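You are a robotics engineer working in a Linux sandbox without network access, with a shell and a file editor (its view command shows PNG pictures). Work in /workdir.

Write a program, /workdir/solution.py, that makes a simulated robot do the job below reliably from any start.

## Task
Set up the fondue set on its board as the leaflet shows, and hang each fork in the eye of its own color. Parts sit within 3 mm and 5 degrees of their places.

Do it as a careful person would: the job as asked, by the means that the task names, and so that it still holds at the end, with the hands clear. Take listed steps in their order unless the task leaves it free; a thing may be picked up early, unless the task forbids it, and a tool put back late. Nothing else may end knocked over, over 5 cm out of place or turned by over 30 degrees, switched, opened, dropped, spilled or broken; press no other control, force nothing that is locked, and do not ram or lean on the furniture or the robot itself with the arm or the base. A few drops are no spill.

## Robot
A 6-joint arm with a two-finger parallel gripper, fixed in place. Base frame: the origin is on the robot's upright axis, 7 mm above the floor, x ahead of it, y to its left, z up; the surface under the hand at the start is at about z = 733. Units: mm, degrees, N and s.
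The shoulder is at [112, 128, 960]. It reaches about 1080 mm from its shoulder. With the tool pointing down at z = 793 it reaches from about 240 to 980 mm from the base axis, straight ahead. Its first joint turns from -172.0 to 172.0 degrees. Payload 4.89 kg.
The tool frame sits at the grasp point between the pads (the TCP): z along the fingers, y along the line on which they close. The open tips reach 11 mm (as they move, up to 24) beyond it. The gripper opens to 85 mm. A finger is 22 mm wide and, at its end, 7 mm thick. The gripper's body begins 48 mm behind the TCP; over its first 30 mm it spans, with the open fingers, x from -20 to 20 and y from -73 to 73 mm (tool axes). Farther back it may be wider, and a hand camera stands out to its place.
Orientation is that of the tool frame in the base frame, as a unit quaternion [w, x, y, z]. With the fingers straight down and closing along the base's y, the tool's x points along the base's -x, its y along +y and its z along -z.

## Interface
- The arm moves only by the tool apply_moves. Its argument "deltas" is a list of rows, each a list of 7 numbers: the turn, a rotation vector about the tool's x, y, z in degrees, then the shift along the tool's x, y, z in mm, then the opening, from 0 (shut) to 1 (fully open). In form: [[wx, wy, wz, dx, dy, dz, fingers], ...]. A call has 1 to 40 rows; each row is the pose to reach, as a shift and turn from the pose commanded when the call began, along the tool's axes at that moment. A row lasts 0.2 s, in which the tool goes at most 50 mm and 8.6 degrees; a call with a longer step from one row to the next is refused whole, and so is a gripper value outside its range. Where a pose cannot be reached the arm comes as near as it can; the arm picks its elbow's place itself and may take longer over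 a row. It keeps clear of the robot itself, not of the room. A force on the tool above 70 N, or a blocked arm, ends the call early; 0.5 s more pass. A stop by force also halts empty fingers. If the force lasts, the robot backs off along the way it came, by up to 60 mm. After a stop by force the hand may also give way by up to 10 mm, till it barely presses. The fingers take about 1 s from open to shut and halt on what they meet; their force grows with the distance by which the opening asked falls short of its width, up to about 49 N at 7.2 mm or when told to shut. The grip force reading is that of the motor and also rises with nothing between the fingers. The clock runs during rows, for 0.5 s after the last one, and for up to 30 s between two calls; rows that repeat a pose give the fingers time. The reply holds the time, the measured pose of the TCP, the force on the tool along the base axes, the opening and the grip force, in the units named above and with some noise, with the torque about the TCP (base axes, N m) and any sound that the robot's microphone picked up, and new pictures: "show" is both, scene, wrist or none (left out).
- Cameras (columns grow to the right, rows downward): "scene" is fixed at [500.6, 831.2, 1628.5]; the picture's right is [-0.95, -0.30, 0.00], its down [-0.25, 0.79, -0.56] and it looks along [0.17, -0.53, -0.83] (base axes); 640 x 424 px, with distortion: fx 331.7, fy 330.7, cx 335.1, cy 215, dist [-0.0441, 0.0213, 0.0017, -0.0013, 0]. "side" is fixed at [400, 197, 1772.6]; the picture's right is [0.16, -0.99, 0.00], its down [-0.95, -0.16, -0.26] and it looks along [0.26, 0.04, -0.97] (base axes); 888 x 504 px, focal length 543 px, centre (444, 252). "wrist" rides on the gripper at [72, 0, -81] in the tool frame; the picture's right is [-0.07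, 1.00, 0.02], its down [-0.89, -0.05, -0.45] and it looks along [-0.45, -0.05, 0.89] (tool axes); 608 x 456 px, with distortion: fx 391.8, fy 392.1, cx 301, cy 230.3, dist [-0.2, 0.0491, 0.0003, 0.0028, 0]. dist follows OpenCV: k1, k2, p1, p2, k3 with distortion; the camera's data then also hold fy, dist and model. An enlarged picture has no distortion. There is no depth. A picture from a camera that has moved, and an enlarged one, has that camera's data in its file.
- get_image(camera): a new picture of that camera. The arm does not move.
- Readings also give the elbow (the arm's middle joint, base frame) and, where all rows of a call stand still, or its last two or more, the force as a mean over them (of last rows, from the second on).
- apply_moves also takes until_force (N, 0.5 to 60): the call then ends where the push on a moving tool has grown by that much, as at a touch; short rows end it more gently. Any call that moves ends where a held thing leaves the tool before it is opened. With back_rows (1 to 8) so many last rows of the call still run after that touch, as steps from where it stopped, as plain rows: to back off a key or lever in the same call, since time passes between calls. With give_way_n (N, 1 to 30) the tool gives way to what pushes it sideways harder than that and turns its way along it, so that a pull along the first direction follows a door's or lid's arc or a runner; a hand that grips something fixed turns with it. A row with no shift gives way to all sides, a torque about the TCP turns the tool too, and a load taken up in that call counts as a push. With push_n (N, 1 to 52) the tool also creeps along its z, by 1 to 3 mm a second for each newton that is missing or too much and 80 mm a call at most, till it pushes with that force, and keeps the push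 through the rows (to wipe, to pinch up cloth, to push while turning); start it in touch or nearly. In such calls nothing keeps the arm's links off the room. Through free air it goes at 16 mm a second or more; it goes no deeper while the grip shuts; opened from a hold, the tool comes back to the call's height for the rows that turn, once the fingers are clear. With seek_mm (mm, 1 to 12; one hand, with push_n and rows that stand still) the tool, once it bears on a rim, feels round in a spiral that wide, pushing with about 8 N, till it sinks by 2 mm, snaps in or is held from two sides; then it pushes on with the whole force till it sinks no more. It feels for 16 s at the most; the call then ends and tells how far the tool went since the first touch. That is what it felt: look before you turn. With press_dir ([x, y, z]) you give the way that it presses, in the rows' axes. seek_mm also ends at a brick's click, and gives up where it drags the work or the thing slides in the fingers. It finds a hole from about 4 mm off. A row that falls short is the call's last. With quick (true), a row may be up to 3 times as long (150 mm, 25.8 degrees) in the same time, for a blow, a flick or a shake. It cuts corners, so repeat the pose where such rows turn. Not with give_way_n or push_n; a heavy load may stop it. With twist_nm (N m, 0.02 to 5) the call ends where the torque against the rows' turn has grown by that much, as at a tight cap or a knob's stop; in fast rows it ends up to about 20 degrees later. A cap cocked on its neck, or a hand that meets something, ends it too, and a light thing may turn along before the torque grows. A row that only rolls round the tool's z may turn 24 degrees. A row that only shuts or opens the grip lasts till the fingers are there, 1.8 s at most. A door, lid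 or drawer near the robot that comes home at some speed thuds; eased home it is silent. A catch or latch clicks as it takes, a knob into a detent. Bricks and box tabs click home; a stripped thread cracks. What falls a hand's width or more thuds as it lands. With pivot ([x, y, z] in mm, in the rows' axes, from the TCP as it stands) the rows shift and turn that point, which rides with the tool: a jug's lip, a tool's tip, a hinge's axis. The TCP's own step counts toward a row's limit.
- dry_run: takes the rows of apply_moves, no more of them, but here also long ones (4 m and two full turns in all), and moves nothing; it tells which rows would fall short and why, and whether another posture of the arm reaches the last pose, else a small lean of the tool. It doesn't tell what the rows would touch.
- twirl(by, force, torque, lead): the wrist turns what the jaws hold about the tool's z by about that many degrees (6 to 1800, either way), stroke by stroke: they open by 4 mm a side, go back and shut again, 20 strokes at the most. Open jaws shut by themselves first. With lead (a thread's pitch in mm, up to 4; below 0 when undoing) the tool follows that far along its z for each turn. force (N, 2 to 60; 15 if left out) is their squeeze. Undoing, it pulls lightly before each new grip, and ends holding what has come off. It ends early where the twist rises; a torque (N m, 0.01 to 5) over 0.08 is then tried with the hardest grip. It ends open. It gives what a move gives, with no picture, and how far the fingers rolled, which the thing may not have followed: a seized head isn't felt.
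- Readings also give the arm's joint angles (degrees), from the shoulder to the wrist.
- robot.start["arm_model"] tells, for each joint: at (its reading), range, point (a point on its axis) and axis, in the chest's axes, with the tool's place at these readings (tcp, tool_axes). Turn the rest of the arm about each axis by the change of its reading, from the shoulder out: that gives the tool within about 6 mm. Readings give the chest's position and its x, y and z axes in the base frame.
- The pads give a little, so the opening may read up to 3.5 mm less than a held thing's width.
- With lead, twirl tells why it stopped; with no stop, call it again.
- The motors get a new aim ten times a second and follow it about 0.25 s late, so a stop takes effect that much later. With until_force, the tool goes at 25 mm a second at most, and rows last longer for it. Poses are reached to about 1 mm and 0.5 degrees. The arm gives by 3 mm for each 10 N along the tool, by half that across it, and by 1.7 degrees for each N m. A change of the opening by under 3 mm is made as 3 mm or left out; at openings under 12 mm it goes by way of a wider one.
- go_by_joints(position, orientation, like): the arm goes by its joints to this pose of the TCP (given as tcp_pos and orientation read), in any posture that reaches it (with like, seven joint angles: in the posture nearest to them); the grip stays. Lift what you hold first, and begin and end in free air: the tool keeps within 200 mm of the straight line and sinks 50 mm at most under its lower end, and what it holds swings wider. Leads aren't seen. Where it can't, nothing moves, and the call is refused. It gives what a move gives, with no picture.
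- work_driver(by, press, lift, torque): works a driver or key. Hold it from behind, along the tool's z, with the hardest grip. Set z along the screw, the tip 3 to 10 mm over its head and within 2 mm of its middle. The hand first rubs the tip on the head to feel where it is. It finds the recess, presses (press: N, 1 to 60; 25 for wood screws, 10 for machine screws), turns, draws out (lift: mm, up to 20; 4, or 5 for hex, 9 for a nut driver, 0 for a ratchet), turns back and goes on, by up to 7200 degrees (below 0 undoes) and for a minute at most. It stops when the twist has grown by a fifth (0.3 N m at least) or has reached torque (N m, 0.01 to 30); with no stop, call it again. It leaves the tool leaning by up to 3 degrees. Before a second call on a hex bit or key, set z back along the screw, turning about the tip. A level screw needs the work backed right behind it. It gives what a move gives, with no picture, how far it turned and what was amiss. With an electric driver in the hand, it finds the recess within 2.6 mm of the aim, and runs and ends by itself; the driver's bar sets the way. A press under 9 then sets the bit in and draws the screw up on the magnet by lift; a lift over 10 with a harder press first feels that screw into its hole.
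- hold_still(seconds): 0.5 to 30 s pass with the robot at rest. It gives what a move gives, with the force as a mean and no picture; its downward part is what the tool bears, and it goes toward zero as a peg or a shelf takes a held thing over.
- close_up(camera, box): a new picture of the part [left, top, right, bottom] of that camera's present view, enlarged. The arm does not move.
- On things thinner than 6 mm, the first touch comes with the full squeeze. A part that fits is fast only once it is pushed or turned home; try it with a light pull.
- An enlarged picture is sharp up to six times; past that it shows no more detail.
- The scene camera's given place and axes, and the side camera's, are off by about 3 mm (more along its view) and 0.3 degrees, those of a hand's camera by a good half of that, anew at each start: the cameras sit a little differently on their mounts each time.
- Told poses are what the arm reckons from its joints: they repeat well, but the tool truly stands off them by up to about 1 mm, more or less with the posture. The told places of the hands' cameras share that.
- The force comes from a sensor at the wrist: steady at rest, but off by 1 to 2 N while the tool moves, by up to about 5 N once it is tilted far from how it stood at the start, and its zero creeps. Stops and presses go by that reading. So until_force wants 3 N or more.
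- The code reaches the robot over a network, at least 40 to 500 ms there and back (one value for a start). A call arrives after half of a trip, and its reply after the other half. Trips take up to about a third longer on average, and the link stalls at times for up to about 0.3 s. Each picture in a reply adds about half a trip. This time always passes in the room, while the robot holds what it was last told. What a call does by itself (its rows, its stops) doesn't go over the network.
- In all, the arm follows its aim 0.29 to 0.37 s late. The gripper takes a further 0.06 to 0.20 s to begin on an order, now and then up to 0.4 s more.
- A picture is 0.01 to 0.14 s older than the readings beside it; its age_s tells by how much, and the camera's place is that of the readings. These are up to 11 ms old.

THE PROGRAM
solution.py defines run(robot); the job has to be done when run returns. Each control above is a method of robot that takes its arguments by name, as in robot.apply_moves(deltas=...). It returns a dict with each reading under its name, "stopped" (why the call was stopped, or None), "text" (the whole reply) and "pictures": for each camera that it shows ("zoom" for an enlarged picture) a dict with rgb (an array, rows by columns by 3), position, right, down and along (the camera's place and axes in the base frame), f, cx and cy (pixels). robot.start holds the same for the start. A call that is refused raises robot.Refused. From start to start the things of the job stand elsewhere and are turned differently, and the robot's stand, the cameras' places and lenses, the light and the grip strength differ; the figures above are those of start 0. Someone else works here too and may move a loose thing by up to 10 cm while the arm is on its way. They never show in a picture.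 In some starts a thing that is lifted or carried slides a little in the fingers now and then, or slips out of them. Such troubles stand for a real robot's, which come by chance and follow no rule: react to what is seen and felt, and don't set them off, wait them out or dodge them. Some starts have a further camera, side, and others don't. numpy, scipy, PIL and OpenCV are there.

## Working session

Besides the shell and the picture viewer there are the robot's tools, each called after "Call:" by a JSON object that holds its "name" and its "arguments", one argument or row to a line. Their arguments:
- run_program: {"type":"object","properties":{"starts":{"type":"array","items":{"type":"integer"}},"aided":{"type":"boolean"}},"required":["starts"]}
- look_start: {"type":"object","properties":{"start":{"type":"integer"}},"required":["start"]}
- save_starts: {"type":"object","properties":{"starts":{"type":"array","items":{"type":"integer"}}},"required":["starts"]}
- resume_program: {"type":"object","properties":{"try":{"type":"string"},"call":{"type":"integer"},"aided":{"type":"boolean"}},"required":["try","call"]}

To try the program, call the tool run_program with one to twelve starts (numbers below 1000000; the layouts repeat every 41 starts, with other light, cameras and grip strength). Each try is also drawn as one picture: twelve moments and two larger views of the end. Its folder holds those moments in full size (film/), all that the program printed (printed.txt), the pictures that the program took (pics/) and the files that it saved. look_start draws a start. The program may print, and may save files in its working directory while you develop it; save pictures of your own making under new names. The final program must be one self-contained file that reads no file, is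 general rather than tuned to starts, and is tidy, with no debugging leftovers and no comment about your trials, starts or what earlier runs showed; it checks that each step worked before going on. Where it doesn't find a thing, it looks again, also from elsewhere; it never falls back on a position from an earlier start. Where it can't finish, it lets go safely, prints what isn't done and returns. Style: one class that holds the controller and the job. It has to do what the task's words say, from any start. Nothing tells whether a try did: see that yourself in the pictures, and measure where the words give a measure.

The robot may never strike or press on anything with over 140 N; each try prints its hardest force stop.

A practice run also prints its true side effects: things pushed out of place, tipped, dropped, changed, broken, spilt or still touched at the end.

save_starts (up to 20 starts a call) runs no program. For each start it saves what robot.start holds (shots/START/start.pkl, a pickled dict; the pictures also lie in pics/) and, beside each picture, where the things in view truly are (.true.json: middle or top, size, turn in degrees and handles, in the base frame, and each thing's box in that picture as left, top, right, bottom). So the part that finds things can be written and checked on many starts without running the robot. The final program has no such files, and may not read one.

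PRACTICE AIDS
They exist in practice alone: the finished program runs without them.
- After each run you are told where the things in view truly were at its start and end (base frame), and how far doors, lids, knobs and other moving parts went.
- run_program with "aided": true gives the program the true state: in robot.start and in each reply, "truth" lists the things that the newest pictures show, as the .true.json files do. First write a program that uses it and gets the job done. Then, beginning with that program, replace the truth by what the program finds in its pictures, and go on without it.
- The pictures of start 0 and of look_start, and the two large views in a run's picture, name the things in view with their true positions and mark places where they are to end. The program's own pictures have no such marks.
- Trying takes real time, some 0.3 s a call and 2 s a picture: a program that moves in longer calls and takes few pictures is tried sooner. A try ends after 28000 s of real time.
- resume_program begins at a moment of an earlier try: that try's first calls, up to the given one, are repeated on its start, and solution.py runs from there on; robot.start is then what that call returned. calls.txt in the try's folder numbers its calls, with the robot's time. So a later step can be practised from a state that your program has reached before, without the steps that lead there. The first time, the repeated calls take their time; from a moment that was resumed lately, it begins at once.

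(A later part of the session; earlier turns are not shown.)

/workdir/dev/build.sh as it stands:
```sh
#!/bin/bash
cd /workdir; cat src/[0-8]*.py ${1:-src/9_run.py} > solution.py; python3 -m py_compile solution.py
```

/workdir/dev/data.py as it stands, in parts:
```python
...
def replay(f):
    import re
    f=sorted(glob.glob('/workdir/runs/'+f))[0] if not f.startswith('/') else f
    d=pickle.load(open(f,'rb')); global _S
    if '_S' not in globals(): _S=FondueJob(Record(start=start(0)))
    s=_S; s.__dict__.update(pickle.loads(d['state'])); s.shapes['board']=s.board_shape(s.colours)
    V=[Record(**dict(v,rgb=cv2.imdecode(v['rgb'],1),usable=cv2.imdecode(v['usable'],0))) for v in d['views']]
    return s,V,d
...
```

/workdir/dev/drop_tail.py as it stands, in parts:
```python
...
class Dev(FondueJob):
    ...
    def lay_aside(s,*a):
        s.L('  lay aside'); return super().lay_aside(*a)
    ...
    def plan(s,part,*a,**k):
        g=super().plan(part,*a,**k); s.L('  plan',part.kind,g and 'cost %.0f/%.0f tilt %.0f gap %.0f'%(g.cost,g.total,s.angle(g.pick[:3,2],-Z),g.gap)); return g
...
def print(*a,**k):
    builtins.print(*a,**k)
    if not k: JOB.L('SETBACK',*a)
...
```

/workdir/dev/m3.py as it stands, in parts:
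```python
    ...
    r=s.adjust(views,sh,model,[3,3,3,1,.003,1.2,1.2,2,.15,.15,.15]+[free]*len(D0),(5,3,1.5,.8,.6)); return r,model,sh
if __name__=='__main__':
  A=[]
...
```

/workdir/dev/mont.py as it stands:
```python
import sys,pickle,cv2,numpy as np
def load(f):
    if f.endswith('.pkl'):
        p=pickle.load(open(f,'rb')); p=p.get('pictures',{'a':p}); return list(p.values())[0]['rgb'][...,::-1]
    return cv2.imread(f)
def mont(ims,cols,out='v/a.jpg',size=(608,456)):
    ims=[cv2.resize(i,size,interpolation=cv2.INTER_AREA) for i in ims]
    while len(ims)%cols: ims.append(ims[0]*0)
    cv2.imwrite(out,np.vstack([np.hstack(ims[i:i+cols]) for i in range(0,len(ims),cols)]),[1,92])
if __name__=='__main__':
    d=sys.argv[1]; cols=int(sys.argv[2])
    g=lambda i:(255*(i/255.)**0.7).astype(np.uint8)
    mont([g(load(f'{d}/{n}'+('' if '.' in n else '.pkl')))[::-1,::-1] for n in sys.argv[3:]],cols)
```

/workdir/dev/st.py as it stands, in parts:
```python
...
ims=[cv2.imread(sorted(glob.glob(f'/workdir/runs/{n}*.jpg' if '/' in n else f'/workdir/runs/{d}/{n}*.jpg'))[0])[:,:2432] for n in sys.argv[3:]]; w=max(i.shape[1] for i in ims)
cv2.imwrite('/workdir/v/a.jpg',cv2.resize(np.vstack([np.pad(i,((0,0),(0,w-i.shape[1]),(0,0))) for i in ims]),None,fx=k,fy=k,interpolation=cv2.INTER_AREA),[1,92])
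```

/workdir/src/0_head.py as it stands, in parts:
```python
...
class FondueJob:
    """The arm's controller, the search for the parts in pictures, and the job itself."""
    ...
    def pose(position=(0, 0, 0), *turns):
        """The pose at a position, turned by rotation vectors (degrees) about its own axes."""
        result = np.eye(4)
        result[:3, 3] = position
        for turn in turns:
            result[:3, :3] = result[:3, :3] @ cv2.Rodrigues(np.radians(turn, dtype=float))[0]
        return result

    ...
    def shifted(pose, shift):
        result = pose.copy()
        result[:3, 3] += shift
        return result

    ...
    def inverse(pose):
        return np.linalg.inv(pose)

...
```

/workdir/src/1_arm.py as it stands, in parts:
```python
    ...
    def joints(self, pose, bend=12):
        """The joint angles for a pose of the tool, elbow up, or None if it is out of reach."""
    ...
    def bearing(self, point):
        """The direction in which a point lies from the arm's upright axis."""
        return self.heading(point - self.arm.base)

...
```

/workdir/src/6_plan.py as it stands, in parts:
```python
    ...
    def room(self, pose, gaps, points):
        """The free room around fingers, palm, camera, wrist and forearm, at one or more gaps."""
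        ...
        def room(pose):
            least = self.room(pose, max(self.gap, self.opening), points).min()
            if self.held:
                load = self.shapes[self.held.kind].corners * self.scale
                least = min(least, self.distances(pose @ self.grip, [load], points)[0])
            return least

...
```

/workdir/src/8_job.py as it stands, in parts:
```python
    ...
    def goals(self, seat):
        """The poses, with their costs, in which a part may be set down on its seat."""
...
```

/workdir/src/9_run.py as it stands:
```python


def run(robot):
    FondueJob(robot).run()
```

Call:
{"name": "run_program", "arguments": {
  "starts": [0,3,12,13,4,1],
  "aided": true
}}

```text
start 0: the program ran to its end; ended at 2528 s after 949 calls; force stops 0; side effects: fondue fork red was dropped, not set down; picture: runs/018_start0/film.png
truly, at the start (base frame, mm): fondue board middle [712.0, 311.0, 788.0], turned 66.0 degrees; burner cup middle [517.0, 378.0, 746.0], turned -168.0 degrees; burner cover middle [536.0, 231.0, 741.0], turned 95.0 degrees; stand leg middle [742.0, -100.0, 775.0], turned 122.0 degrees; stand leg middle [780.0, -88.0, 775.0], turned 124.0 degrees; stand leg middle [811.0, -66.0, 775.0], turned 124.0 degrees; stand ring middle [871.0, 49.0, 740.0], turned -106.0 degrees; fondue pot middle [566.0, 660.0, 763.0], turned -172.0 degrees; pot lid middle [748.0, 589.0, 751.0], turned 85.0 degrees; green fondue fork middle [621.0, 83.0, 752.0], turned -103.0 degrees; red fondue fork middle [632.0, 143.0, 752.0], turned -95.0 degrees; blue fondue fork middle [600.0, -7.0, 752.0], turned -103.0 degrees; yellow fondue fork middle [607.0, 50.0, 752.0], turned -113.0 degrees; fork rest middle [596.0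, 65.0, 742.0], turned -103.0 degrees; leg rack middle [780.0, -88.0, 743.0], turned 34.0 degrees
truly, at the end (base frame, mm): fondue board middle [713.0, 312.0, 788.0], turned 66.0 degrees; burner cup middle [698.0, 277.0, 761.0], turned -149.0 degrees; burner cover middle [694.0, 273.0, 780.0], turned 125.0 degrees; stand leg middle [803.0, -6.0, 736.0], turned -106.0 degrees; stand leg middle [780.0, -88.0, 775.0], turned 124.0 degrees; stand leg middle [737.0, 307.0, 786.0], turned -144.0 degrees; stand ring middle [876.0, 51.0, 740.0], turned -105.0 degrees; fondue pot middle [566.0, 660.0, 763.0], turned -172.0 degrees; pot lid middle [748.0, 589.0, 751.0], turned 85.0 degrees; green fondue fork middle [734.0, 404.0, 827.0], turned 76.0 degrees; red fondue fork middle [797.0, 376.0, 827.0], turned 37.0 degrees; blue fondue fork middle [703.0, 418.0, 827.0], turned -24.0 degrees; yellow fondue fork middle [817.0, 324.0, 749.0], turned -153.0 degrees; fork rest middle [596.0, 65.0, 742.0], turned -103.0 degrees
cup: it has slipped out of the fingers
cup: the fingers did not close on it
cover: it has slipped out of the fingers
leg: it has slipped out of the fingers
leg: there is no good way to grip it
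leg: there is no good way to grip it
leg: it has slipped out of the fingers
leg: there is no good way to grip it
leg: there is no good way to grip it
leg: it has slipped out of the fingers
red fork: it has slipped out of the fingers
yellow fork: it has slipped out of the fingers
yellow fork: there is no good way to grip it
yellow fork: there is no good way to grip it
green fork: it has slipped out of the fingers
green fork: it no longer lies where it was seen
green fork: it no longer lies where it was seen
green fork: it no longer lies where it was seen
blue fork: it has slipped out of the fingers
The fondue set is set up.

start 3: the program ran to its end; ended at 2495 s after 879 calls; force stops 0; side effects: fondue fork red on the floor; fondue fork blue was dropped, not set down; picture: runs/018_start3/film.png
truly, at the start (base frame, mm): fondue board middle [871.0, 322.0, 791.0], turned -110.0 degrees; burner cup middle [693.0, 523.0, 749.0], turned -4.0 degrees; burner cover middle [651.0, 300.0, 743.0], turned -117.0 degrees; stand leg middle [939.0, -9.0, 778.0], turned 79.0 degrees; stand leg middle [977.0, -17.0, 778.0], turned 79.0 degrees; stand leg middle [1015.0, -25.0, 778.0], turned 79.0 degrees; stand ring middle [869.0, 79.0, 743.0], turned -29.0 degrees; fondue pot middle [738.0, 651.0, 765.0], turned -92.0 degrees; pot lid middle [885.0, 549.0, 754.0], turned 7.0 degrees; green fondue fork middle [726.0, 173.0, 756.0], turned -84.0 degrees; red fondue fork middle [733.0, 123.0, 756.0], turned -97.0 degrees; blue fondue fork middle [728.0, 77.0, 756.0], turned -97.0 degrees; yellow fondue fork middle [722.0, 31.0, 756.0], turned -97.0 degrees; fork rest middle [712.0, 103.0, 745.0], turned -97.0 degrees
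truly, at the end (base frame, mm): fondue board middle [871.0, 322.0, 791.0], turned -110.0 degrees; burner cup middle [884.0, 358.0, 764.0], turned 6.0 degrees; burner cover middle [884.0, 357.0, 779.0], turned -81.0 degrees; stand leg middle [971.0, 237.0, 738.0], turned -148.0 degrees; stand leg middle [977.0, -17.0, 778.0], turned 79.0 degrees; stand leg middle [1015.0, -25.0, 778.0], turned 79.0 degrees; stand ring middle [869.0, 79.0, 743.0], turned -29.0 degrees; fondue pot middle [738.0, 651.0, 765.0], turned -92.0 degrees; pot lid middle [885.0, 549.0, 754.0], turned 7.0 degrees; green fondue fork middle [855.0, 226.0, 831.0], turned 70.0 degrees; red fondue fork middle [536.0, -189.0, 1.0], turned -107.0 degrees; blue fondue fork middle [969.0, 78.0, 741.0], turned 113.0 degrees; yellow fondue fork middle [822.0, 238.0, 831.0], turned 70.0 degrees
cup: it has slipped out of the fingers
cup: it has slipped out of the fingers
cup: it has slipped out of the fingers
cover: it has slipped out of the fingers
leg: it has slipped out of the fingers
leg: there is no good way to grip it
leg: there is no good way to grip it
leg: there is no good way to grip it
leg: there is no good way to grip it
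leg: there is no good way to grip it
leg: there is no good way to grip it
leg: there is no good way to grip it
leg: there is no good way to grip it
leg: there is no good way to grip it
blue fork: it has slipped out of the fingers
blue fork: there is no good way to grip it
blue fork: there is no good way to grip it
green fork: it has slipped out of the fingers
yellow fork: it has slipped out of the fingers
red fork: it has slipped out of the fingers
red fork: the arm fell short
The fondue set is set up.

start 12: the program ran to its end; ended at 2119 s after 855 calls; force stops 0; side effects: none; picture: runs/018_start12/film.png
truly, at the start (base frame, mm): fondue board middle [886.0, 223.0, 790.0], turned -17.0 degrees; burner cup middle [783.0, 371.0, 748.0], turned -84.0 degrees; burner cover middle [710.0, 227.0, 743.0], turned -63.0 degrees; stand leg middle [855.0, -154.0, 777.0], turned 100.0 degrees; stand leg middle [893.0, -148.0, 777.0], turned 100.0 degrees; stand leg middle [930.0, -141.0, 777.0], turned 100.0 degrees; stand ring middle [941.0, 33.0, 742.0], turned -90.0 degrees; fondue pot middle [741.0, 521.0, 765.0], turned -6.0 degrees; pot lid middle [966.0, 458.0, 753.0], turned -104.0 degrees; green fondue fork middle [744.0, -96.0, 754.0], turned -86.0 degrees; red fondue fork middle [738.0, -21.0, 754.0], turned -85.0 degrees; blue fondue fork middle [741.0, -51.0, 754.0], turned -86.0 degrees; yellow fondue fork middle [735.0, 40.0, 754.0], turned -83.0 degrees; fork rest middle [719.0, -29.0, 744.0], turned -86.0 degrees
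truly, at the end (base frame, mm): fondue board middle [886.0, 223.0, 790.0], turned -16.0 degrees; burner cup middle [850.0, 233.0, 763.0], turned -67.0 degrees; burner cover middle [849.0, 234.0, 778.0], turned -79.0 degrees; stand leg middle [705.0, 99.0, 737.0], turned 100.0 degrees; stand leg middle [903.0, -213.0, 746.0], turned -82.0 degrees; stand leg middle [864.0, 281.0, 788.0], turned 74.0 degrees; stand ring middle [941.0, 33.0, 742.0], turned -90.0 degrees; fondue pot middle [741.0, 521.0, 765.0], turned -6.0 degrees; pot lid middle [966.0, 458.0, 753.0], turned -104.0 degrees; green fondue fork middle [980.0, 213.0, 829.0], turned 164.0 degrees; red fondue fork middle [1015.0, 367.0, 741.0], turned -103.0 degrees; blue fondue fork middle [990.0, 245.0, 829.0], turned 163.0 degrees; yellow fondue fork middle [970.0, 180.0, 829.0], turned 164.0 degrees
cup: it has slipped out of the fingers
cover: it has slipped out of the fingers
leg: it has slipped out of the fingers
leg: it has slipped out of the fingers
leg: stopped in row 10: the arm was blocked (forearm on something outside); the commanded pose is now the measured one
leg: stopped in row 14: the arm was blocked; the commanded pose is now the measured one
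leg: stopped in row 13: the arm was blocked (forearm on something outside); the commanded pose is now the measured one
leg: it has slipped out of the fingers
leg: the fingers did not close on it
leg: it has slipped out of the fingers
blue fork: it has slipped out of the fingers
blue fork: nothing bears it where it should sit
blue fork: nothing bears it where it should sit
green fork: it has slipped out of the fingers
yellow fork: it has slipped out of the fingers
red fork: it has slipped out of the fingers
red fork: there is no good way to grip it
red fork: there is no good way to grip it
The fondue set is set up.

start 13: the program ran to its end; ended at 1983 s after 757 calls; force stops 0; side effects: none; picture: runs/018_start13/film.png
truly, at the start (base frame, mm): fondue board middle [831.0, 347.0, 787.0], turned 162.0 degrees; burner cup middle [637.0, 214.0, 744.0], turned -141.0 degrees; burner cover middle [627.0, 340.0, 739.0], turned 176.0 degrees; stand leg middle [925.0, 52.0, 775.0], turned 58.0 degrees; stand leg middle [957.0, 30.0, 775.0], turned 56.0 degrees; stand leg middle [989.0, 9.0, 775.0], turned 56.0 degrees; stand ring middle [881.0, 145.0, 739.0], turned 142.0 degrees; fondue pot middle [900.0, 522.0, 761.0], turned 0.0 degrees; pot lid middle [695.0, 576.0, 750.0], turned 171.0 degrees; green fondue fork middle [703.0, 125.0, 752.0], turned -85.0 degrees; red fondue fork middle [707.0, 78.0, 752.0], turned -75.0 degrees; blue fondue fork middle [711.0, 32.0, 752.0], turned -85.0 degrees; yellow fondue fork middle [714.0, -15.0, 752.0], turned -85.0 degrees
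truly, at the end (base frame, mm): fondue board middle [834.0, 317.0, 787.0], turned 162.0 degrees; burner cup middle [871.0, 305.0, 760.0], turned -64.0 degrees; burner cover middle [871.0, 304.0, 775.0], turned -148.0 degrees; stand leg middle [822.0, 198.0, 734.0], turned 101.0 degrees; stand leg middle [1015.0, 276.0, 734.0], turned 151.0 degrees; stand leg middle [989.0, 9.0, 775.0], turned 56.0 degrees; stand ring middle [882.0, 144.0, 739.0], turned 142.0 degrees; fondue pot middle [900.0, 522.0, 761.0], turned 0.0 degrees; pot lid middle [695.0, 576.0, 750.0], turned 171.0 degrees; green fondue fork middle [738.0, 329.0, 827.0], turned -18.0 degrees; red fondue fork middle [759.0, 397.0, 827.0], turned 72.0 degrees; blue fondue fork middle [727.0, 296.0, 827.0], turned 162.0 degrees; yellow fondue fork middle [748.0, 363.0, 827.0], turned 163.0 degrees
cup: it has slipped out of the fingers
cup: it has slipped out of the fingers
cover: it has slipped out of the fingers
leg: it has slipped out of the fingers
leg: there is no good way to grip it
leg: there is no good way to grip it
leg: it has slipped out of the fingers
leg: there is no good way to grip it
leg: there is no good way to grip it
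leg: there is no good way to grip it
leg: there is no good way to grip it
leg: there is no good way to grip it
red fork: it has slipped out of the fingers
yellow fork: it has slipped out of the fingers
green fork: it has slipped out of the fingers
green fork: it has slipped out of the fingers
blue fork: it has slipped out of the fingers
The fondue set is set up.

start 4: the program ran to its end; ended at 1928 s after 756 calls; force stops 0; side effects: fondue fork blue was dropped, not set down; picture: runs/018_start4/film.png
truly, at the start (base frame, mm): fondue board middle [709.0, 234.0, 798.0], turned -106.0 degrees; burner cup middle [546.0, 183.0, 758.0], turned 85.0 degrees; burner cover middle [530.0, 332.0, 753.0], turned 51.0 degrees; stand leg middle [840.0, -115.0, 786.0], turned 101.0 degrees; stand leg middle [877.0, -108.0, 786.0], turned -78.0 degrees; stand leg middle [913.0, -101.0, 786.0], turned -80.0 degrees; stand ring middle [835.0, 72.0, 752.0], turned 25.0 degrees; fondue pot middle [552.0, 531.0, 774.0], turned 111.0 degrees; pot lid middle [748.0, 538.0, 763.0], turned 10.0 degrees; green fondue fork middle [645.0, -109.0, 766.0], turned -85.0 degrees; red fondue fork middle [648.0, -79.0, 766.0], turned -91.0 degrees; blue fondue fork middle [649.0, 16.0, 766.0], turned -83.0 degrees; yellow fondue fork middle [644.0, -20.0, 766.0], turned -81.0 degrees; fork rest middle [628.0, -58.0, 754.0], turned -91.0 degrees
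truly, at the end (base frame, mm): fondue board middle [710.0, 234.0, 798.0], turned -106.0 degrees; burner cup middle [720.0, 270.0, 773.0], turned 12.0 degrees; burner cover middle [720.0, 269.0, 787.0], turned 156.0 degrees; stand leg middle [766.0, 256.0, 797.0], turned -16.0 degrees; stand leg middle [801.0, 5.0, 748.0], turned -89.0 degrees; stand leg middle [918.0, -19.0, 748.0], turned 31.0 degrees; stand ring middle [836.0, 72.0, 752.0], turned 24.0 degrees; fondue pot middle [552.0, 531.0, 774.0], turned 111.0 degrees; pot lid middle [748.0, 538.0, 763.0], turned 10.0 degrees; green fondue fork middle [701.0, 142.0, 836.0], turned 70.0 degrees; red fondue fork middle [636.0, 161.0, 836.0], turned -16.0 degrees; blue fondue fork middle [663.0, 29.0, 755.0], turned -114.0 degrees; yellow fondue fork middle [669.0, 152.0, 836.0], turned 74.0 degrees; fork rest middle [628.0, -57.0, 754.0], turned -91.0 degrees
cup: it has slipped out of the fingers
cover: it has slipped out of the fingers
leg: it has slipped out of the fingers
leg: it has slipped out of the fingers
leg: it no longer lies where it was seen
leg: it no longer lies where it was seen
leg: it no longer lies where it was seen
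leg: it has slipped out of the fingers
leg: there is no good way to grip it
leg: there is no good way to grip it
blue fork: it has slipped out of the fingers
blue fork: there is no good way to grip it
blue fork: there is no good way to grip it
green fork: it has slipped out of the fingers
yellow fork: it has slipped out of the fingers
red fork: it has slipped out of the fingers
The fondue set is set up.

start 1: the program ran to its end; ended at 2202 s after 858 calls; force stops 0; side effects: none; picture: runs/018_start1/film.png
truly, at the start (base frame, mm): fondue board middle [840.0, 278.0, 792.0], turned -88.0 degrees; burner cup middle [708.0, 201.0, 752.0], turned 37.0 degrees; burner cover middle [705.0, 327.0, 747.0], turned 20.0 degrees; stand leg middle [872.0, -195.0, 780.0], turned 88.0 degrees; stand leg middle [909.0, -196.0, 780.0], turned 86.0 degrees; stand leg middle [947.0, -197.0, 780.0], turned 88.0 degrees; stand ring middle [895.0, -27.0, 746.0], turned 77.0 degrees; fondue pot middle [757.0, 576.0, 768.0], turned 93.0 degrees; pot lid middle [921.0, 501.0, 757.0], turned 24.0 degrees; green fondue fork middle [724.0, 0.0, 760.0], turned -100.0 degrees; red fondue fork middle [675.0, -122.0, 760.0], turned -100.0 degrees; blue fondue fork middle [696.0, -77.0, 760.0], turned -110.0 degrees; yellow fondue fork middle [710.0, -38.0, 760.0], turned -110.0 degrees
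truly, at the end (base frame, mm): fondue board middle [840.0, 278.0, 792.0], turned -88.0 degrees; burner cup middle [838.0, 316.0, 766.0], turned -94.0 degrees; burner cover middle [839.0, 316.0, 781.0], turned 26.0 degrees; stand leg middle [769.0, 415.0, 750.0], turned 167.0 degrees; stand leg middle [918.0, -253.0, 744.0], turned -6.0 degrees; stand leg middle [816.0, 273.0, 790.0], turned -118.0 degrees; stand ring middle [867.0, 10.0, 746.0], turned 79.0 degrees; fondue pot middle [757.0, 576.0, 768.0], turned 93.0 degrees; pot lid middle [921.0, 501.0, 757.0], turned 24.0 degrees; green fondue fork middle [860.0, 189.0, 830.0], turned 92.0 degrees; red fondue fork middle [682.0, -136.0, 758.0], turned -80.0 degrees; blue fondue fork middle [893.0, 190.0, 830.0], turned 92.0 degrees; yellow fondue fork middle [827.0, 187.0, 830.0], turned 92.0 degrees
cup: it has slipped out of the fingers
cover: it has slipped out of the fingers
leg: it has slipped out of the fingers
leg: it has slipped out of the fingers
leg: there is no good way to grip it
leg: it has slipped out of the fingers
leg: there is no good way to grip it
leg: there is no good way to grip it
leg: it has slipped out of the fingers
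leg: it has slipped out of the fingers
blue fork: it has slipped out of the fingers
green fork: it has slipped out of the fingers
green fork: nothing bears it where it should sit
green fork: it has slipped out of the fingers
yellow fork: it has slipped out of the fingers
red fork: it has slipped out of the fingers
red fork: the fingers did not close on it
red fork: the fingers did not close on it
The fondue set is set up.
```

```bash
cd /workdir && cat > dev/drops.sh <<'E'
for f in runs/$1*/log.txt; do echo "== $f"; grep -E "LIES|FIND|SKIP|plan|lay aside|SETBACK" $f | grep -v "slipped" | awk '/LIES/{on=1} on' | sed -E -e 's/ t[0-9]+ c[0-9]+//' -e 's/moved \[[^]]*\] //' -e 's/ +/ /g' -e 's/ yaw.*//' -e 's/SETBACK [a-z ]*: /!/' -e 's/plan [a-z ]*(None|cost)/p \1/' -e 's/there is no good way to grip it/nogrip/' -e 's/FIND [a-z ]*err/F/' | awk '/LIES/{printf "\n%s", $0; n=0; next} n<'${2:-7}'{sub(/^#[0-9]+/,""); printf " |%s", $0; n++}'; echo; done
E
bash dev/drops.sh 018 5 | cut -c1-250
```

```text
== runs/018_start0/log.txt

#54 LIES cup onboard [-15.3 217.9 12.7] tilt 0 | F[-0. -0. 0.6] tilt 0.0/0 | p cost 16/20 tilt 20 gap 65 | !the fingers did not close on it | F[ 0.6 -0.2 0.6] tilt 0.0/0 | p cost 16/20 tilt 20 gap 65
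#144 LIES cover onboard [-41.7 1.6 46.7] tilt 26 | SKIP the cover was not found | F[ 0.3 -0. 0.9] tilt 0.1/0 | p cost 0/7 tilt 0 gap 37
#304 LIES leg onboard [-252.4 -211.4 2.7] tilt 90 | F[ 0.8 -0.3 0.6] tilt 90.1/90 | p None | lay aside | p None | F[ 1. -0. 0.1] tilt 90.0/90
#399 LIES leg onboard [-252.4 -211.4 2.7] tilt 90 | F[ 0.6 -0.1 0.7] tilt 89.9/90 | p None | lay aside | p None | F[ 0.9 -0. 0.1] tilt 90.1/90
#475 LIES leg onboard [-157.4 -181.2 2.7] tilt 90 | F[ 0.6 -0.5 0.8] tilt 89.2/90 | p cost 1/14 tilt 34 gap 37 | F[ 0.4 -0.3 -0.2] tilt 89.6/90 | p cost 5/21 tilt 35 gap 26
#545 LIES red fork onboard [ 95.1 -52.6 96.7] tilt 16 | SKIP the red fork was not found | F[ 0.4 -0.7 0.3] tilt 89.4/90 | p cost 23/93 tilt 24 gap 26
#709 LIES yellow fork onboard [ 53.5 -90.3 15.7] tilt 98 | F[ 0.7 0. -0.9] tilt 98.1/98 | p None | lay aside | F[-0.7 0.5 2.5] tilt 97.2/98 | p None
#795 LIES green fork onboard [93.2 17.9 93.7] tilt 0 | F[ 0.5 -1.1 -17.9] tilt 0.2/0 | p cost 0/5 tilt 0 gap 26 | !it no longer lies where it was seen | F[ 0.4 -0.7 -17.9] tilt 0.3/0 | p cost 0/5 tilt 0 gap 26
#883 LIES blue fork onboard [-150.9 -122.4 5.7] tilt 90 | F[-0.1 -0.1 0.9] tilt 90.3/90 | p cost 16/21 tilt 35 gap 26 | SETBACK The fondue set is set up.
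== runs/018_start1/log.txt

#53 LIES cup onboard [ -6.1 -61.1 27.1] tilt 0 | F[0.3 0.5 0.6] tilt 0.4/0 | p cost 16/22 tilt 20 gap 64 | F[-0. -0.2 -0. ] tilt 0.0/0 | p cost 6/23 tilt 10 gap 64
#121 LIES cover onboard [ -39.8 -126.8 8.1] tilt 0 | F[ 0.3 0.4 -0. ] tilt 0.0/0 | p cost 6/24 tilt 10 gap 64 | F[0.7 0.2 0.6] tilt 0.0/0 | p cost 0/7 tilt 0 gap 36
#184 LIES leg onboard [416.3 94.4 11.1] tilt 90 | F[ 0.1 -0.5 0.6] tilt 0.1/0 | p cost 3/10 tilt 5 gap 36 | F[-0.4 -0.6 1.7] tilt 90.0/90 | p None | lay aside
#322 LIES leg onboard [-139.4 -65.9 11.1] tilt 103 | F[ 0.1 -0.1 1.3] tilt 90.1/90 | p None | lay aside | p None | F[-0.1 -0.4 1.4] tilt 90.1/90
#430 LIES leg onboard [-73.9 123.7 2.1] tilt 90 | F[-0.1 -1. 1.9] tilt 90.0/90 | p cost 12/54 tilt 30 gap 26 | F[ 0.5 -0.4 -0.1] tilt 89.4/90 | p cost 5/71 tilt 34 gap 26
#495 LIES blue fork onboard [ 349.3 -158.1 21.1] tilt 90 | F[ 1.2 -0.7 0.4] tilt 90.4/90 | p cost 4/71 tilt 35 gap 26 | p cost 0/1 tilt 0 gap 26 | F[ 1.1 -0.3 -1.1] tilt 89.7/90 | p cost 13/99 tilt 35 gap 16
#584 LIES green fork onboard [91. 16.1 91.1] tilt 0 | F[ 0.4 0.5 -16.6] tilt 0.2/0 | p cost 0/1 tilt 0 gap 26 | !nothing bears it where it should sit | F[ 0.2 -0.2 -15.9] tilt 0.5/0 | p cost 0/1 tilt 0 gap 26
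#679 LIES yellow fork onboard [ 312.9 -143.7 21.1] tilt 90 | F[ 1. -0. 0.1] tilt 90.3/90 | p cost 4/75 tilt 35 gap 26 | p cost 0/1 tilt 0 gap 26 | F[ 0.3 -0.2 -0.6] tilt 90.1/90 | p cost 8/24 tilt 35 gap 20
#766 LIES red fork onboard [ 409.8 -173.5 20.1] tilt 100 | F[ 0.5 0.2 -0.3] tilt 98.6/100 | p cost 8/26 tilt 39 gap 20 | !the fingers did not close on it | F[0.1 0. 1.2] tilt 98.1/100 | p cost 33/51 tilt 38 gap 20
== runs/018_start12/log.txt

#55 LIES cup onboard [-37.9 -0.8 28.5] tilt 0 | F[-0.3 0.6 0.7] tilt 1.0/0 | p cost 13/17 tilt 16 gap 65 | F[-0.5 0.1 -0.2] tilt 0.0/0 | p cost 3/23 tilt 5 gap 65
#117 LIES cover onboard [-170.5 -38.9 8.5] tilt 0 | F[-0. 0.1 0.7] tilt 0.0/0 | p cost 3/22 tilt 5 gap 65 | F[ 0.3 -0.1 0.4] tilt 0.0/0 | p cost 0/4 tilt 0 gap 37
#188 LIES leg onboard [ 96.9 -284.2 2.5] tilt 90 | F[0.4 0.4 0.4] tilt 0.0/0 | p cost 0/4 tilt 0 gap 37 | F[-0.3 0.7 -0.6] tilt 0.0/0 | p cost 0/8 tilt 0 gap 37
#263 LIES leg onboard [ 140.2 -413.2 11.5] tilt 90 | !stopped in row 10: the arm was blocked (forearm on something outside); the commanded pose is now the measured one | !stopped in row 14: the arm was blocked; the commanded pose is now the measured 
#427 LIES leg onboard [-138.1 -170.1 2.5] tilt 90 | SKIP too many tries | F[-0.1 0.6 1.3] tilt 89.7/90 | p cost 26/89 tilt 30 gap 26
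#465 LIES blue fork onboard [93.9 50.6 94.5] tilt 0 | F[ -0.7 0.7 -15.5] tilt 0.3/0 | p cost 18/21 tilt 30 gap 26 | !nothing bears it where it should sit | F[ -0.4 0.9 -10.8] tilt 0.2/0 | p cost 18/21 tilt 30 gap 26
#612 LIES green fork onboard [ -48.6 -345.9 19.5] tilt 90 | F[0.7 0.2 1.1] tilt 90.2/90 | p cost 5/18 tilt 35 gap 26 | F[-0.4 0.1 0.5] tilt 89.7/90 | p cost 5/16 tilt 35 gap 26
#687 LIES yellow fork onboard [ -95.4 -208.6 19.5] tilt 90 | F[-0.1 0.3 1.3] tilt 90.5/90 | p cost 4/17 tilt 36 gap 26 | F[0.7 0.8 0.8] tilt 90.0/90 | p cost 5/17 tilt 35 gap 26
#756 LIES red fork onboard [ 83.4 174.7 6.5] tilt 90 | F[-0.6 1.3 0.8] tilt 90.7/90 | p None | lay aside | F[-1. 1.4 1.2] tilt 90.9/90 | p None
== runs/018_start13/log.txt

#56 LIES cup onboard [-37.8 -0.7 28.9] tilt 0 | F[ 1.1 -0.5 0.5] tilt 0.6/0 | p cost 13/25 tilt 15 gap 67 | F[ 1. -0.9 0.7] tilt 0.3/0 | p cost 13/26 tilt 15 gap 67 | F[ 1.1 -0.2 0.6] tilt 0.0/0
#146 LIES cover onboard [-39.3 0.9 47.9] tilt 14 | F[ 0.6 -0.3 0.8] tilt 15.2/14 | p cost 1/24 tilt 25 gap 67 | F[ 0.3 -0.9 -0.1] tilt 0.0/0 | p cost 0/4 tilt 0 gap 37
#218 LIES leg onboard [-23.9 116.2 2.9] tilt 90 | F[ 0.8 -0.4 0.2] tilt 90.0/90 | p None | lay aside | F[ 1. -0.4 0.1] tilt 90.1/90 | p None
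#297 LIES leg onboard [-183.7 -17.3 2.9] tilt 90 | F[ 1.7 -1. 0.6] tilt 89.9/90 | p None | lay aside | F[ 1.3 -1.1 1.1] tilt 89.8/90 | p None
#435 LIES red fork onboard [ 11.4 237.9 17.9] tilt 100 | F[ 0. -0.1 1. ] tilt 99.3/100 | p cost 11/39 tilt 39 gap 21 | F[ 1.5 -0.4 0.6] tilt 89.8/90 | p cost 5/16 tilt 35 gap 27
#514 LIES yellow fork onboard [ 14.4 349.2 20.9] tilt 90 | F[ 2.1 -0.9 0.7] tilt 90.4/90 | p cost 4/16 tilt 35 gap 27 | F[ 1.8 -0.3 -0. ] tilt 89.8/90 | p cost 5/15 tilt 35 gap 27
#583 LIES green fork onboard [ 59.6 218.8 20.9] tilt 90 | F[ 1.7 -0.9 0.2] tilt 90.3/90 | p cost 5/15 tilt 35 gap 27 | F[ 1.8 -0.5 0.3] tilt 98.5/99 | p cost 5/18 tilt 38 gap 27 | F[ 1.1 -0.9 0.2] tilt 89.7/90
#677 LIES blue fork onboard [-105.2 244.4 5.9] tilt 90 | F[ 1.9 -0.7 0.2] tilt 90.0/90 | p cost 29/105 tilt 35 gap 17 | SETBACK The fondue set is set up.
== runs/018_start3/log.txt

#56 LIES cup onboard [-39.7 -0.3 28.5] tilt 0 | F[ 0. -0.4 1. ] tilt 0.5/0 | p cost 22/24 tilt 10 gap 66 | F[ 0.3 -0.1 0.7] tilt 0.8/0 | p cost 22/24 tilt 11 gap 66 | F[0.2 0.1 0.8] tilt 0.8/0
#153 LIES cover onboard [ 17.5 -98.7 17.5] tilt 33 | F[-0.5 -0.5 1.7] tilt 32.8/33 | p cost 6/24 tilt 43 gap 66 | F[ 0.4 -0.4 0.9] tilt 0.0/0 | p cost 9/15 tilt 15 gap 37
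#213 LIES leg onboard [ 45.2 123.2 2.5] tilt 90 | F[ 1.6 0. -2.2] tilt 92.7/90 | p None | lay aside | F[ 1.5 0.2 -1.6] tilt 90.2/90 | p None
#504 LIES blue fork onboard [195.3 175.7 5.5] tilt 90 | F[ 0.7 0.2 -0.3] tilt 89.6/90 | p None | lay aside | F[ 0.7 -0. -0.7] tilt 90.5/90 | p None
#588 LIES green fork onboard [190.1 -84.8 20.5] tilt 90 | F[0.4 0.2 0.7] tilt 90.4/90 | p cost 11/37 tilt 35 gap 21 | F[0.7 0.4 0.5] tilt 89.8/90 | p cost 5/18 tilt 35 gap 27
#651 LIES yellow fork onboard [320.5 -39.4 20.5] tilt 90 | F[ 0.4 -0.8 0.9] tilt 90.7/90 | p cost 4/18 tilt 36 gap 27 | F[ 0.9 0.3 -0.1] tilt 90.0/90 | p cost 5/19 tilt 35 gap 27
#718 LIES red fork onboard [ 594.4 -139.7 -734.5] tilt 90 | !the arm fell short | SKIP the red fork was not found | SETBACK The fondue set is set up.
== runs/018_start4/log.txt

#56 LIES cup onboard [ 31.4 -127.3 12.5] tilt 0 | F[0.4 0.3 0.4] tilt 0.0/0 | p cost 13/20 tilt 15 gap 64 | F[0.2 0.9 0.5] tilt 0.0/0 | p cost 6/26 tilt 10 gap 64
#119 LIES cover onboard [ -30.1 -113. 7.5] tilt 0 | F[1. 0.3 0.5] tilt 0.0/0 | p cost 6/28 tilt 10 gap 64 | F[0.9 0.3 1.1] tilt 0.0/0 | p cost 0/6 tilt 0 gap 36
#188 LIES leg onboard [-64.6 77. 16.5] tilt 90 | F[1. 1. 1.5] tilt 89.9/90 | p cost 12/105 tilt 40 gap 26 | F[0. 0.6 1.1] tilt 0.0/0 | p cost 0/2 tilt 0 gap 36
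#262 LIES leg onboard [194.9 151.5 2.5] tilt 90 | F[0.7 0.8 0. ] tilt 89.8/90 | p cost 4/40 tilt 30 gap 36 | !it no longer lies where it was seen | F[0.6 0.9 0.3] tilt 89.9/90 | p cost 1/30 tilt 35 gap 36
#358 LIES leg onboard [194.9 151.5 2.5] tilt 90 | F[0.7 1.3 0.4] tilt 89.9/90 | p None | lay aside | p None | F[0.7 1.5 0.2] tilt 89.9/90
#442 LIES blue fork onboard [210.5 12.3 9.5] tilt 90 | F[ 1.3 0.3 -1. ] tilt 87.9/90 | p None | lay aside | F[ 1.4 0.6 -1.4] tilt 87.7/90 | p None
#515 LIES green fork onboard [189.4 131.1 6.5] tilt 91 | F[ 1.2 -0.3 1.1] tilt 90.1/91 | p cost 21/97 tilt 11 gap 26 | F[0.8 0.3 0.2] tilt 90.3/90 | p cost 16/28 tilt 35 gap 26
#590 LIES yellow fork onboard [110.6 187.3 12.5] tilt 97 | F[1.2 0.9 1.6] tilt 96.6/97 | p cost 14/36 tilt 22 gap 26 | F[ 0.4 0.5 -0.3] tilt 90.4/90 | p cost 4/20 tilt 35 gap 26
#673 LIES red fork onboard [240.5 84.5 5.5] tilt 90 | F[0.9 1. 0.8] tilt 90.4/90 | p cost 16/20 tilt 35 gap 26 | SETBACK The fondue set is set up.
```

```bash
cd /workdir && dev/build.sh dev/off_tail.py; grep -A14 "#218" runs/018_start13/log.txt | cut -c1-150; ls runs/018_start13 runs/018_start0 runs/018_start3 | grep -E "find_leg.pkl|runs" | tr '\n' ' '; cat > dev/t11.py <<'E'
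from data import *
import collections
def why(s):
    C=collections.Counter(); base=FondueJob.effort
    def effort(pose,gaps,points,rise):
        a,b=s.joints(pose),s.joints(s.shifted(pose,rise*Z)); tag='pick' if np.ndim(gaps)==0 else 'goal'
        if a is None or b is None: C[tag,'reach']+=1
        elif abs(a[5])>168: C[tag,'roll']+=1
        else:
            r=s.room(pose,gaps,points)/s.MARGINS; C[tag,'ok' if r.min()>=.8 else 'room%d'%r.argmin()]+=1
        return base(s,pose,gaps,points,rise)
    s.effort=effort; return C
if __name__=='__main__':
  for f in sys.argv[1:]:
    s,V,d=replay(f); k=d['kind']; part=[p for p in s.parts if p.kind==k and p.fallen and p.pose is not None][0]
    seat=[x for x in s.seats if x.kind==k and not x.done][0]; goals=s.goals(seat); rise=seat.depth*s.scale+s.POISE
    print(f,'pose',part.pose[:3,3],'z-table %.1f'%(part.pose[2,3]-s.table),'axis',part.pose[:3,2],'x',part.pose[:3,0],'bearing %.0f'%s.bearing(part.pose[:3,3]))
    C=why(s); t=time.time(); g=s.plan(part,goals,rise); print('  plan',g and g.total,dict(C),'%.1fs'%(time.time()-t)); C.clear()
    def take(part,views,grip): s.grip=s.inverse(grip.pick)@part.pose; s.G=grip
    s.take=take; s.put_down=lambda pose:None
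    ok=s.lay_aside(part,[],goals,rise); print('  aside',ok,dict(C),'%.1fs'%(time.time()-t)); C.clear()
    if ok:
        part.pose=s.G.goal; g=s.plan(part,goals,rise); print('  then',part.pose[:3,3],part.pose[:3,2],g and g.total,dict(C))
E
python dev/t11.py '018_start13/2[2-4]*find_leg.pkl' '018_start13/2[5-7]*find_leg.pkl' '018_start0/3[2-4]*find_leg.pkl' '018_start3/2[5-7]*find_leg.pkl' '018_start3/5[3-5]*find_blue_fork.pkl'
```

```text
#218 t494 c101 LIES leg moved [-34.1 -57.6 -36. ] onboard [-23.9 116.2   2.9] tilt 90
#228 t514 c102   examine cover True True [76, 90] off [-0.5  0.6  0.1] err[ 1.2 -0.8  0.7] tilt 0.2/0 yaw 30/-148
#240 t543 c109 FIND leg err[ 0.8 -0.4  0.2] tilt 90.0/90 yaw -79/101
#240 t543 c109   plan leg None
#240 t543 c109   lay aside
#246 t585 c170 FIND leg err[ 1.  -0.4  0.1] tilt 90.1/90 yaw -79/101
#246 t585 c170   plan leg None
#246 t585 c170   lay aside
#246 t585 c228 SETBACK leg: there is no good way to grip it
#251 t627 c228   track [87] False
#255 t636 c229   examine cover True True [63, 83] off [-0.3  0.5  0.2] err[ 1.  -0.6  0.8] tilt 0.2/0 yaw 30/-148
#261 t650 c232 FIND leg err[ 1.  -0.5  0.3] tilt 90.0/90 yaw -79/101
#261 t650 c233   plan leg None
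#261 t650 c233   lay aside
#261 t650 c290 SETBACK leg: there is no good way to grip it
runs/018_start0: 284_find_leg.pkl 344_find_leg.pkl 350_find_leg.pkl 365_find_leg.pkl 378_find_leg.pkl 421_find_leg.pkl 427_find_leg.pkl 442_find_leg.pkl 455_find_leg.pkl 497_find_leg.pkl runs/018_start13: 195_find_leg.pkl 240_find_leg.pkl 246_find_leg.pkl 261_find_leg.pkl 274_find_leg.pkl 319_find_leg.pkl 325_find_leg.pkl 340_find_leg.pkl 365_find_leg.pkl 371_find_leg.pkl 386_find_leg.pkl 401_find_leg.pkl runs/018_start3: 193_find_leg.pkl 283_find_leg.pkl 301_find_leg.pkl 328_find_leg.pkl 340_find_leg.pkl 365_find_leg.pkl 380_find_leg.pkl 395_find_leg.pkl 410_find_leg.pkl 435_find_leg.pkl 441_find_leg.pkl 456_find_leg.pkl 471_find_leg.pkl 018_start13/2[2-4]*find_leg.pkl pose [856.06 255.55 731.1 ] z-table 0.0 axis [ 0. -0.  1.] x [ 0.3   0.95 -0.  ] bearing 18
  plan 7.517287501310669 {('pick', 'room1'): 5, ('pick', 'room0'): 5, ('pick', 'ok'): 14, ('goal', 'ok'): 4} 0.3s
  aside False {('goal', 'reach'): 60, ('goal', 'room9'): 36, ('goal', 'room0'): 3, ('goal', 'room1'): 3, ('goal', 'room10'): 14, ('goal', 'room11'): 4, ('pick', 'ok'): 3583, ('pick', 'room10'): 300, ('pick', 'room9'): 465, ('pick', 'reach'): 7469, ('pick', 'roll'): 223, ('pick', 'room7'): 223, ('pick', 'room6'): 228, ('pick', 'room11'): 749, ('pick', 'room12'): 62, ('pick', 'room2'): 43, ('pick', 'room3'): 57, ('pick', 'room5'): 21, ('pick', 'room4'): 18, ('pick', 'room8'): 2} 109.6s
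018_start13/2[5-7]*find_leg.pkl pose [861.23 205.03 734.16] z-table 3.1 axis [-0.98 -0.19 -0.  ] x [ 0.19 -0.98  0.  ] bearing 14
  plan None {('pick', 'roll'): 45, ('pick', 'ok'): 33, ('goal', 'reach'): 33, ('goal', 'room9'): 19, ('pick', 'room2'): 9, ('goal', 'room1'): 1, ('pick', 'room10'): 12, ('pick', 'reach'): 9, ('goal', 'room11'): 4, ('goal', 'roll'): 9} 1.1s
  aside False {('goal', 'reach'): 60, ('goal', 'room9'): 32, ('goal', 'room0'): 4, ('goal', 'room1'): 4, ('goal', 'room10'): 14, ('goal', 'room11'): 4, ('goal', 'room3'): 1, ('goal', 'room2'): 1, ('pick', 'ok'): 3580, ('pick', 'room10'): 300, ('pick', 'room9'): 466, ('pick', 'reach'): 7469, ('pick', 'roll'): 223, ('pick', 'room7'): 222, ('pick', 'room6'): 231, ('pick', 'room11'): 749, ('pick', 'room12'): 62, ('pick', 'room3'): 57, ('pick', 'room2'): 43, ('pick', 'room5'): 21, ('pick', 'room4'): 18, ('pick', 'room8'): 2} 107.3s
018_start0/3[2-4]*find_leg.pkl pose [730.1   92.15 733.35] z-table 0.0 axis [0. 0. 1.] x [-0.74  0.67  0.  ] bearing 8
  plan 6.868772118190016 {('pick', 'ok'): 18, ('goal', 'ok'): 6} 0.2s
  aside False {('goal', 'ok'): 56, ('goal', 'room9'): 42, ('goal', 'room10'): 222, ('goal', 'reach'): 994, ('pick', 'ok'): 273, ('pick', 'reach'): 44, ('pick', 'room9'): 11, ('pick', 'roll'): 14, ('pick', 'room7'): 5, ('pick', 'room10'): 1, ('goal', 'room0'): 948, ('goal', 'roll'): 18} 17.6sTraceback (most recent call last):
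  File "/workdir/dev/t11.py", line 15, in <module>
    s,V,d=replay(f); k=d['kind']; part=[p for p in s.parts if p.kind==k and p.fallen and p.pose is not None][0]
          ~~~~~~^^^
  File "/workdir/dev/data.py", line 30, in replay
    f=sorted(glob.glob('/workdir/runs/'+f))[0] if not f.startswith('/') else f
      ~~~~~~~~~~~~~~~~~~~~~~~~~~~~~~~~~~~~~^^^
IndexError: list index out of range
```

```bash
cd /workdir && ls runs/018_start{3,4}/*find_blue*.pkl runs/018_start12/*find_red*.pkl runs/018_start0/*find_yellow*.pkl | sed 's/runs.//' | tr '\n' ' '; echo; grep -A12 "^#504" runs/018_start3/log.txt | cut -c1-150; sed -i 's/    def take(part/    if "-q" in sys.argv[0:0]+[__import__("os").environ.get("Q","")]: continue\n    def take(part/' dev/t11.py; Q=-q python dev/t11.py $(for p in 3/*find_blue 4/*find_blue 12/*find_red 0/*find_yellow 0/36*find_leg 3/32*find_leg 1/3[5-9]*find_leg 4/39*find_leg; do ls /workdir/runs/018_start$p*.pkl | tail -1; done)
```

```text
018_start0/685_find_yellow_fork.pkl 018_start0/737_find_yellow_fork.pkl 018_start0/743_find_yellow_fork.pkl 018_start0/758_find_yellow_fork.pkl 018_start12/733_find_red_fork.pkl 018_start12/796_find_red_fork.pkl 018_start12/802_find_red_fork.pkl 018_start12/817_find_red_fork.pkl 018_start3/484_find_blue_fork.pkl 018_start3/532_find_blue_fork.pkl 018_start3/538_find_blue_fork.pkl 018_start3/553_find_blue_fork.pkl 018_start4/420_find_blue_fork.pkl 018_start4/458_find_blue_fork.pkl 018_start4/464_find_blue_fork.pkl 018_start4/479_find_blue_fork.pkl 
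#504 t1482 c518 LIES blue fork moved [ 107.  -111.   -60.8] onboard [195.3 175.7   5.5] tilt 90
#514 t1505 c519   examine cover True True [63, 69] off [ 0.5 -0.6  0.1] err[-0.8 -0.4  0.7] tilt 0.2/0 yaw -15/-81
#532 t1546 c525 FIND blue fork err[ 0.7  0.2 -0.3] tilt 89.6/90 yaw 23/113
#532 t1546 c525   plan blue fork None
#532 t1546 c525   lay aside
#538 t1591 c569 FIND blue fork err[ 0.7 -0.  -0.7] tilt 90.5/90 yaw 23/113
#538 t1591 c569   plan blue fork None
#538 t1591 c569   lay aside
#538 t1591 c609 SETBACK blue fork: there is no good way to grip it
#543 t1634 c609   track [83] False
#547 t1645 c609   examine cover True True [60, 62] off [ 0.8 -0.4 -0.1] err[-0.7 -0.7  0.5] tilt 0.2/0 yaw -15/-81
#553 t1660 c611 FIND blue fork err[ 0.9 -0.3 -0.8] tilt 90.8/90 yaw 24/113
#553 t1660 c612   plan blue fork None
/workdir/runs/018_start3/553_find_blue_fork.pkl pose [976.63  62.02 740.19] z-table 4.7 axis [ 0.4  -0.92 -0.01] x [0.92 0.4  0.  ] bearing 4
  plan None {('pick', 'reach'): 648} 0.2s
/workdir/runs/018_start4/479_find_blue_fork.pkl pose [651.66  18.98 754.32] z-table 8.8 axis [-0.77 -0.64  0.04] x [ 0.64 -0.77  0.  ] bearing 2
  plan None {('pick', 'room0'): 524, ('pick', 'room1'): 124} 8.8s
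/workdir/runs/018_start12/817_find_red_fork.pkl pose [1007.69  352.48  741.95] z-table 7.5 axis [-0.37 -0.93 -0.02] x [ 0.93 -0.37 -0.  ] bearing 20
  plan None {('pick', 'room13'): 260, ('pick', 'room0'): 23, ('pick', 'room1'): 20, ('pick', 'reach'): 282, ('pick', 'room9'): 18, ('pick', 'room6'): 18, ('pick', 'room7'): 18, ('pick', 'room10'): 9} 3.9s
/workdir/runs/018_start0/758_find_yellow_fork.pkl pose [823.96 309.42 749.36] z-table 16.0 axis [ 0.45 -0.88 -0.13] x [0.89 0.45 0.  ] bearing 22
  plan None {('pick', 'room7'): 276, ('pick', 'room6'): 324, ('pick', 'room10'): 48} 7.7s
/workdir/runs/018_start0/365_find_leg.pkl pose [767.62   4.23 736.15] z-table 2.8 axis [ 0.96 -0.27 -0.  ] x [0.27 0.96 0.  ] bearing 0
  plan None {('pick', 'reach'): 75, ('pick', 'room1'): 17, ('pick', 'room0'): 5, ('pick', 'room3'): 6, ('pick', 'room2'): 5} 0.4s
/workdir/runs/018_start3/328_find_leg.pkl pose [951.9  269.92 736.57] z-table 1.1 axis [ 0.53 -0.85 -0.  ] x [0.84 0.53 0.1 ] bearing 17
  plan None {('pick', 'reach'): 108} 0.1sTraceback (most recent call last):
  File "/workdir/dev/t11.py", line 15, in <module>
    s,V,d=replay(f); k=d['kind']; part=[p for p in s.parts if p.kind==k and p.fallen and p.pose is not None][0]
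                                       ~~~~~~~~~~~~~~~~~~~~~~~~~~~~~~~~~~~~~~~~~~~~~~~~~~~~~~~~~~~~~~~~~~~~~^^^
IndexError: list index out of range
```

```bash
cd /workdir && cat > dev/pick.py <<'E'
# montage of chosen views: args like 018_start0/144_data:4
import sys,glob,cv2,numpy as np
k=float(sys.argv[1]); n=int(sys.argv[2]); o=[]
for a in sys.argv[3:]:
    f,ix=a.split(':'); I=cv2.imread(sorted(glob.glob(f'/workdir/runs/{f}*.jpg'))[0])
    for i in ix.split(','):
        i=int(i); J=(I[:,i*608:(i+1)*608] if i>=0 else I[:,I.shape[1]+i*608:][:,:608]).copy(); J=np.pad(J,((0,0),(0,608-J.shape[1]),(0,0))); cv2.putText(J,f[4:24],(5,25),0,.8,(0,0,255),2); o.append(cv2.resize(J,None,fx=k,fy=k,interpolation=cv2.INTER_AREA))
o+=[o[0]*0]*(-len(o)%n)
cv2.imwrite('/workdir/v/a.jpg',np.vstack([np.hstack(o[i:i+n]) for i in range(0,len(o),n)]),[1,90])
E
grep -h -B2 -E "did not close|no longer" runs/018_start{0,1,4,12}/log.txt | grep -E "take" | cut -c1-160; python dev/pick.py .55 4 018_start4/4*data_blue:4 018_start0/*data_yellow:4 018_start0/3*data_leg:4 018_start0/*data_cover:4 018_start0/*data_red:4 018_start0/0[7-9]*take_cup:0 018_start1/8*take_red:0 018_start4/29*take_leg:0 018_start12/2[6-9]*data_leg:1 018_start1/1*data_leg:4 018_start1/3*data_leg:4 018_start12/*data_red:4 2>&1 | tail -1; ls runs/018_start12/*leg*.jpg | sed 's/.*\///' | tr '\n' ' '
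```

```text
#80 t217 c57   take [89.6 78.  86.3 92.8] err[-9.  81.2  0.6] tilt 0.0/0 yaw 0/-167 gap 64.7/51.1 [1.1 0.  0.5]
#813 t2191 c508   take [44.9 47.2 70.6 12. ] err[  0.5  -1.1 -17.9] tilt 0.2/0 yaw 76/76 gap 85.1/12.3 [-0.1  1.2  1.1]
#830 t2236 c512   take [47.7 45.8 71.2 15.6] err[  0.4  -0.7 -17.9] tilt 0.3/0 yaw 77/76 gap 85.1/12.3 [0.  1.2 1.1]
#847 t2280 c516   take [48.  44.3 70.  12. ] err[  0.4  -0.7 -17.6] tilt 0.3/0 yaw 77/76 gap 85.1/12.3 [-0.1  1.2  1.1]
#794 t1996 c327   take [68.2 67.9 55.7 51.7] err[ 0.5 -0.8  0.6] tilt 98.6/100 yaw -71/-79 gap 20.0/12.0 [ 0.  -0.3  1.9]
#818 t2065 c334   take [63.4 66.3 56.  52.7] err[ 1.1 -0.8  1.2] tilt 98.1/100 yaw -71/-80 gap 19.7/12.0 [ 0.  -0.3  2.4]
#287 t676 c104   take [99.6 99.6 93.3  9.1] err[0.7 0.8 0. ] tilt 89.8/90 yaw -89/-89 gap 85.1/22.2 [1.5 1.1 1.3]
#305 t730 c109   take [ 95.3 100.   93.    9.1] err[0.6 0.9 0.3] tilt 89.9/90 yaw -89/-89 gap 85.1/22.2 [1.9 1.  1.5]
#323 t783 c114   take [93.7 98.6 93.   9.1] err[0.7 0.8 0.5] tilt 89.9/90 yaw -89/-89 gap 85.1/22.2 [2.1 0.6 1.3]
#385 t933 c121   take [97.8 94.1 93.  85.4] err[-43.1  64.8   1.1] tilt 90.1/90 yaw 100/101 gap 36.8/22.9 [-0.8 -1.6  0.7]
IndexError: list index out of range
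165_find_leg.jpg 175_take_leg.jpg 194_data_leg.jpg 220_find_leg.jpg 227_take_leg.jpg 232_held_leg.jpg 240_exam_leg.jpg 244_find_leg.jpg 251_take_leg.jpg 277_exam_leg.jpg 288_find_leg.jpg 297_exam_leg.jpg 302_find_leg.jpg 311_exam_leg.jpg 327_find_leg.jpg 337_take_leg.jpg 347_exam_leg.jpg 353_find_leg.jpg 363_take_leg.jpg 374_find_leg.jpg 385_take_leg.jpg 394_exam_leg.jpg 406_find_leg.jpg 415_take_leg.jpg 433_data_leg.jpg 437_exam_leg.jpg 475_exam_leg.jpg 516_exam_leg.jpg 556_exam_leg.jpg 838_exam_leg.jpg 
```

```bash
cd /workdir; python dev/pick.py .55 4 '018_start4/*data_blue:4' '018_start0/*data_yellow:4' '018_start0/3*data_leg:4' '018_start0/*data_cover:4' '018_start0/*data_red:4' '018_start1/818_take:0' '018_start4/287_take_leg:0' '018_start1/1*data_leg:4' '018_start1/3*data_leg:4' '018_start12/*data_red:4' '018_start0/*data_green:4' '018_start12/288_find:0' && echo ok
```

```text
ok
```

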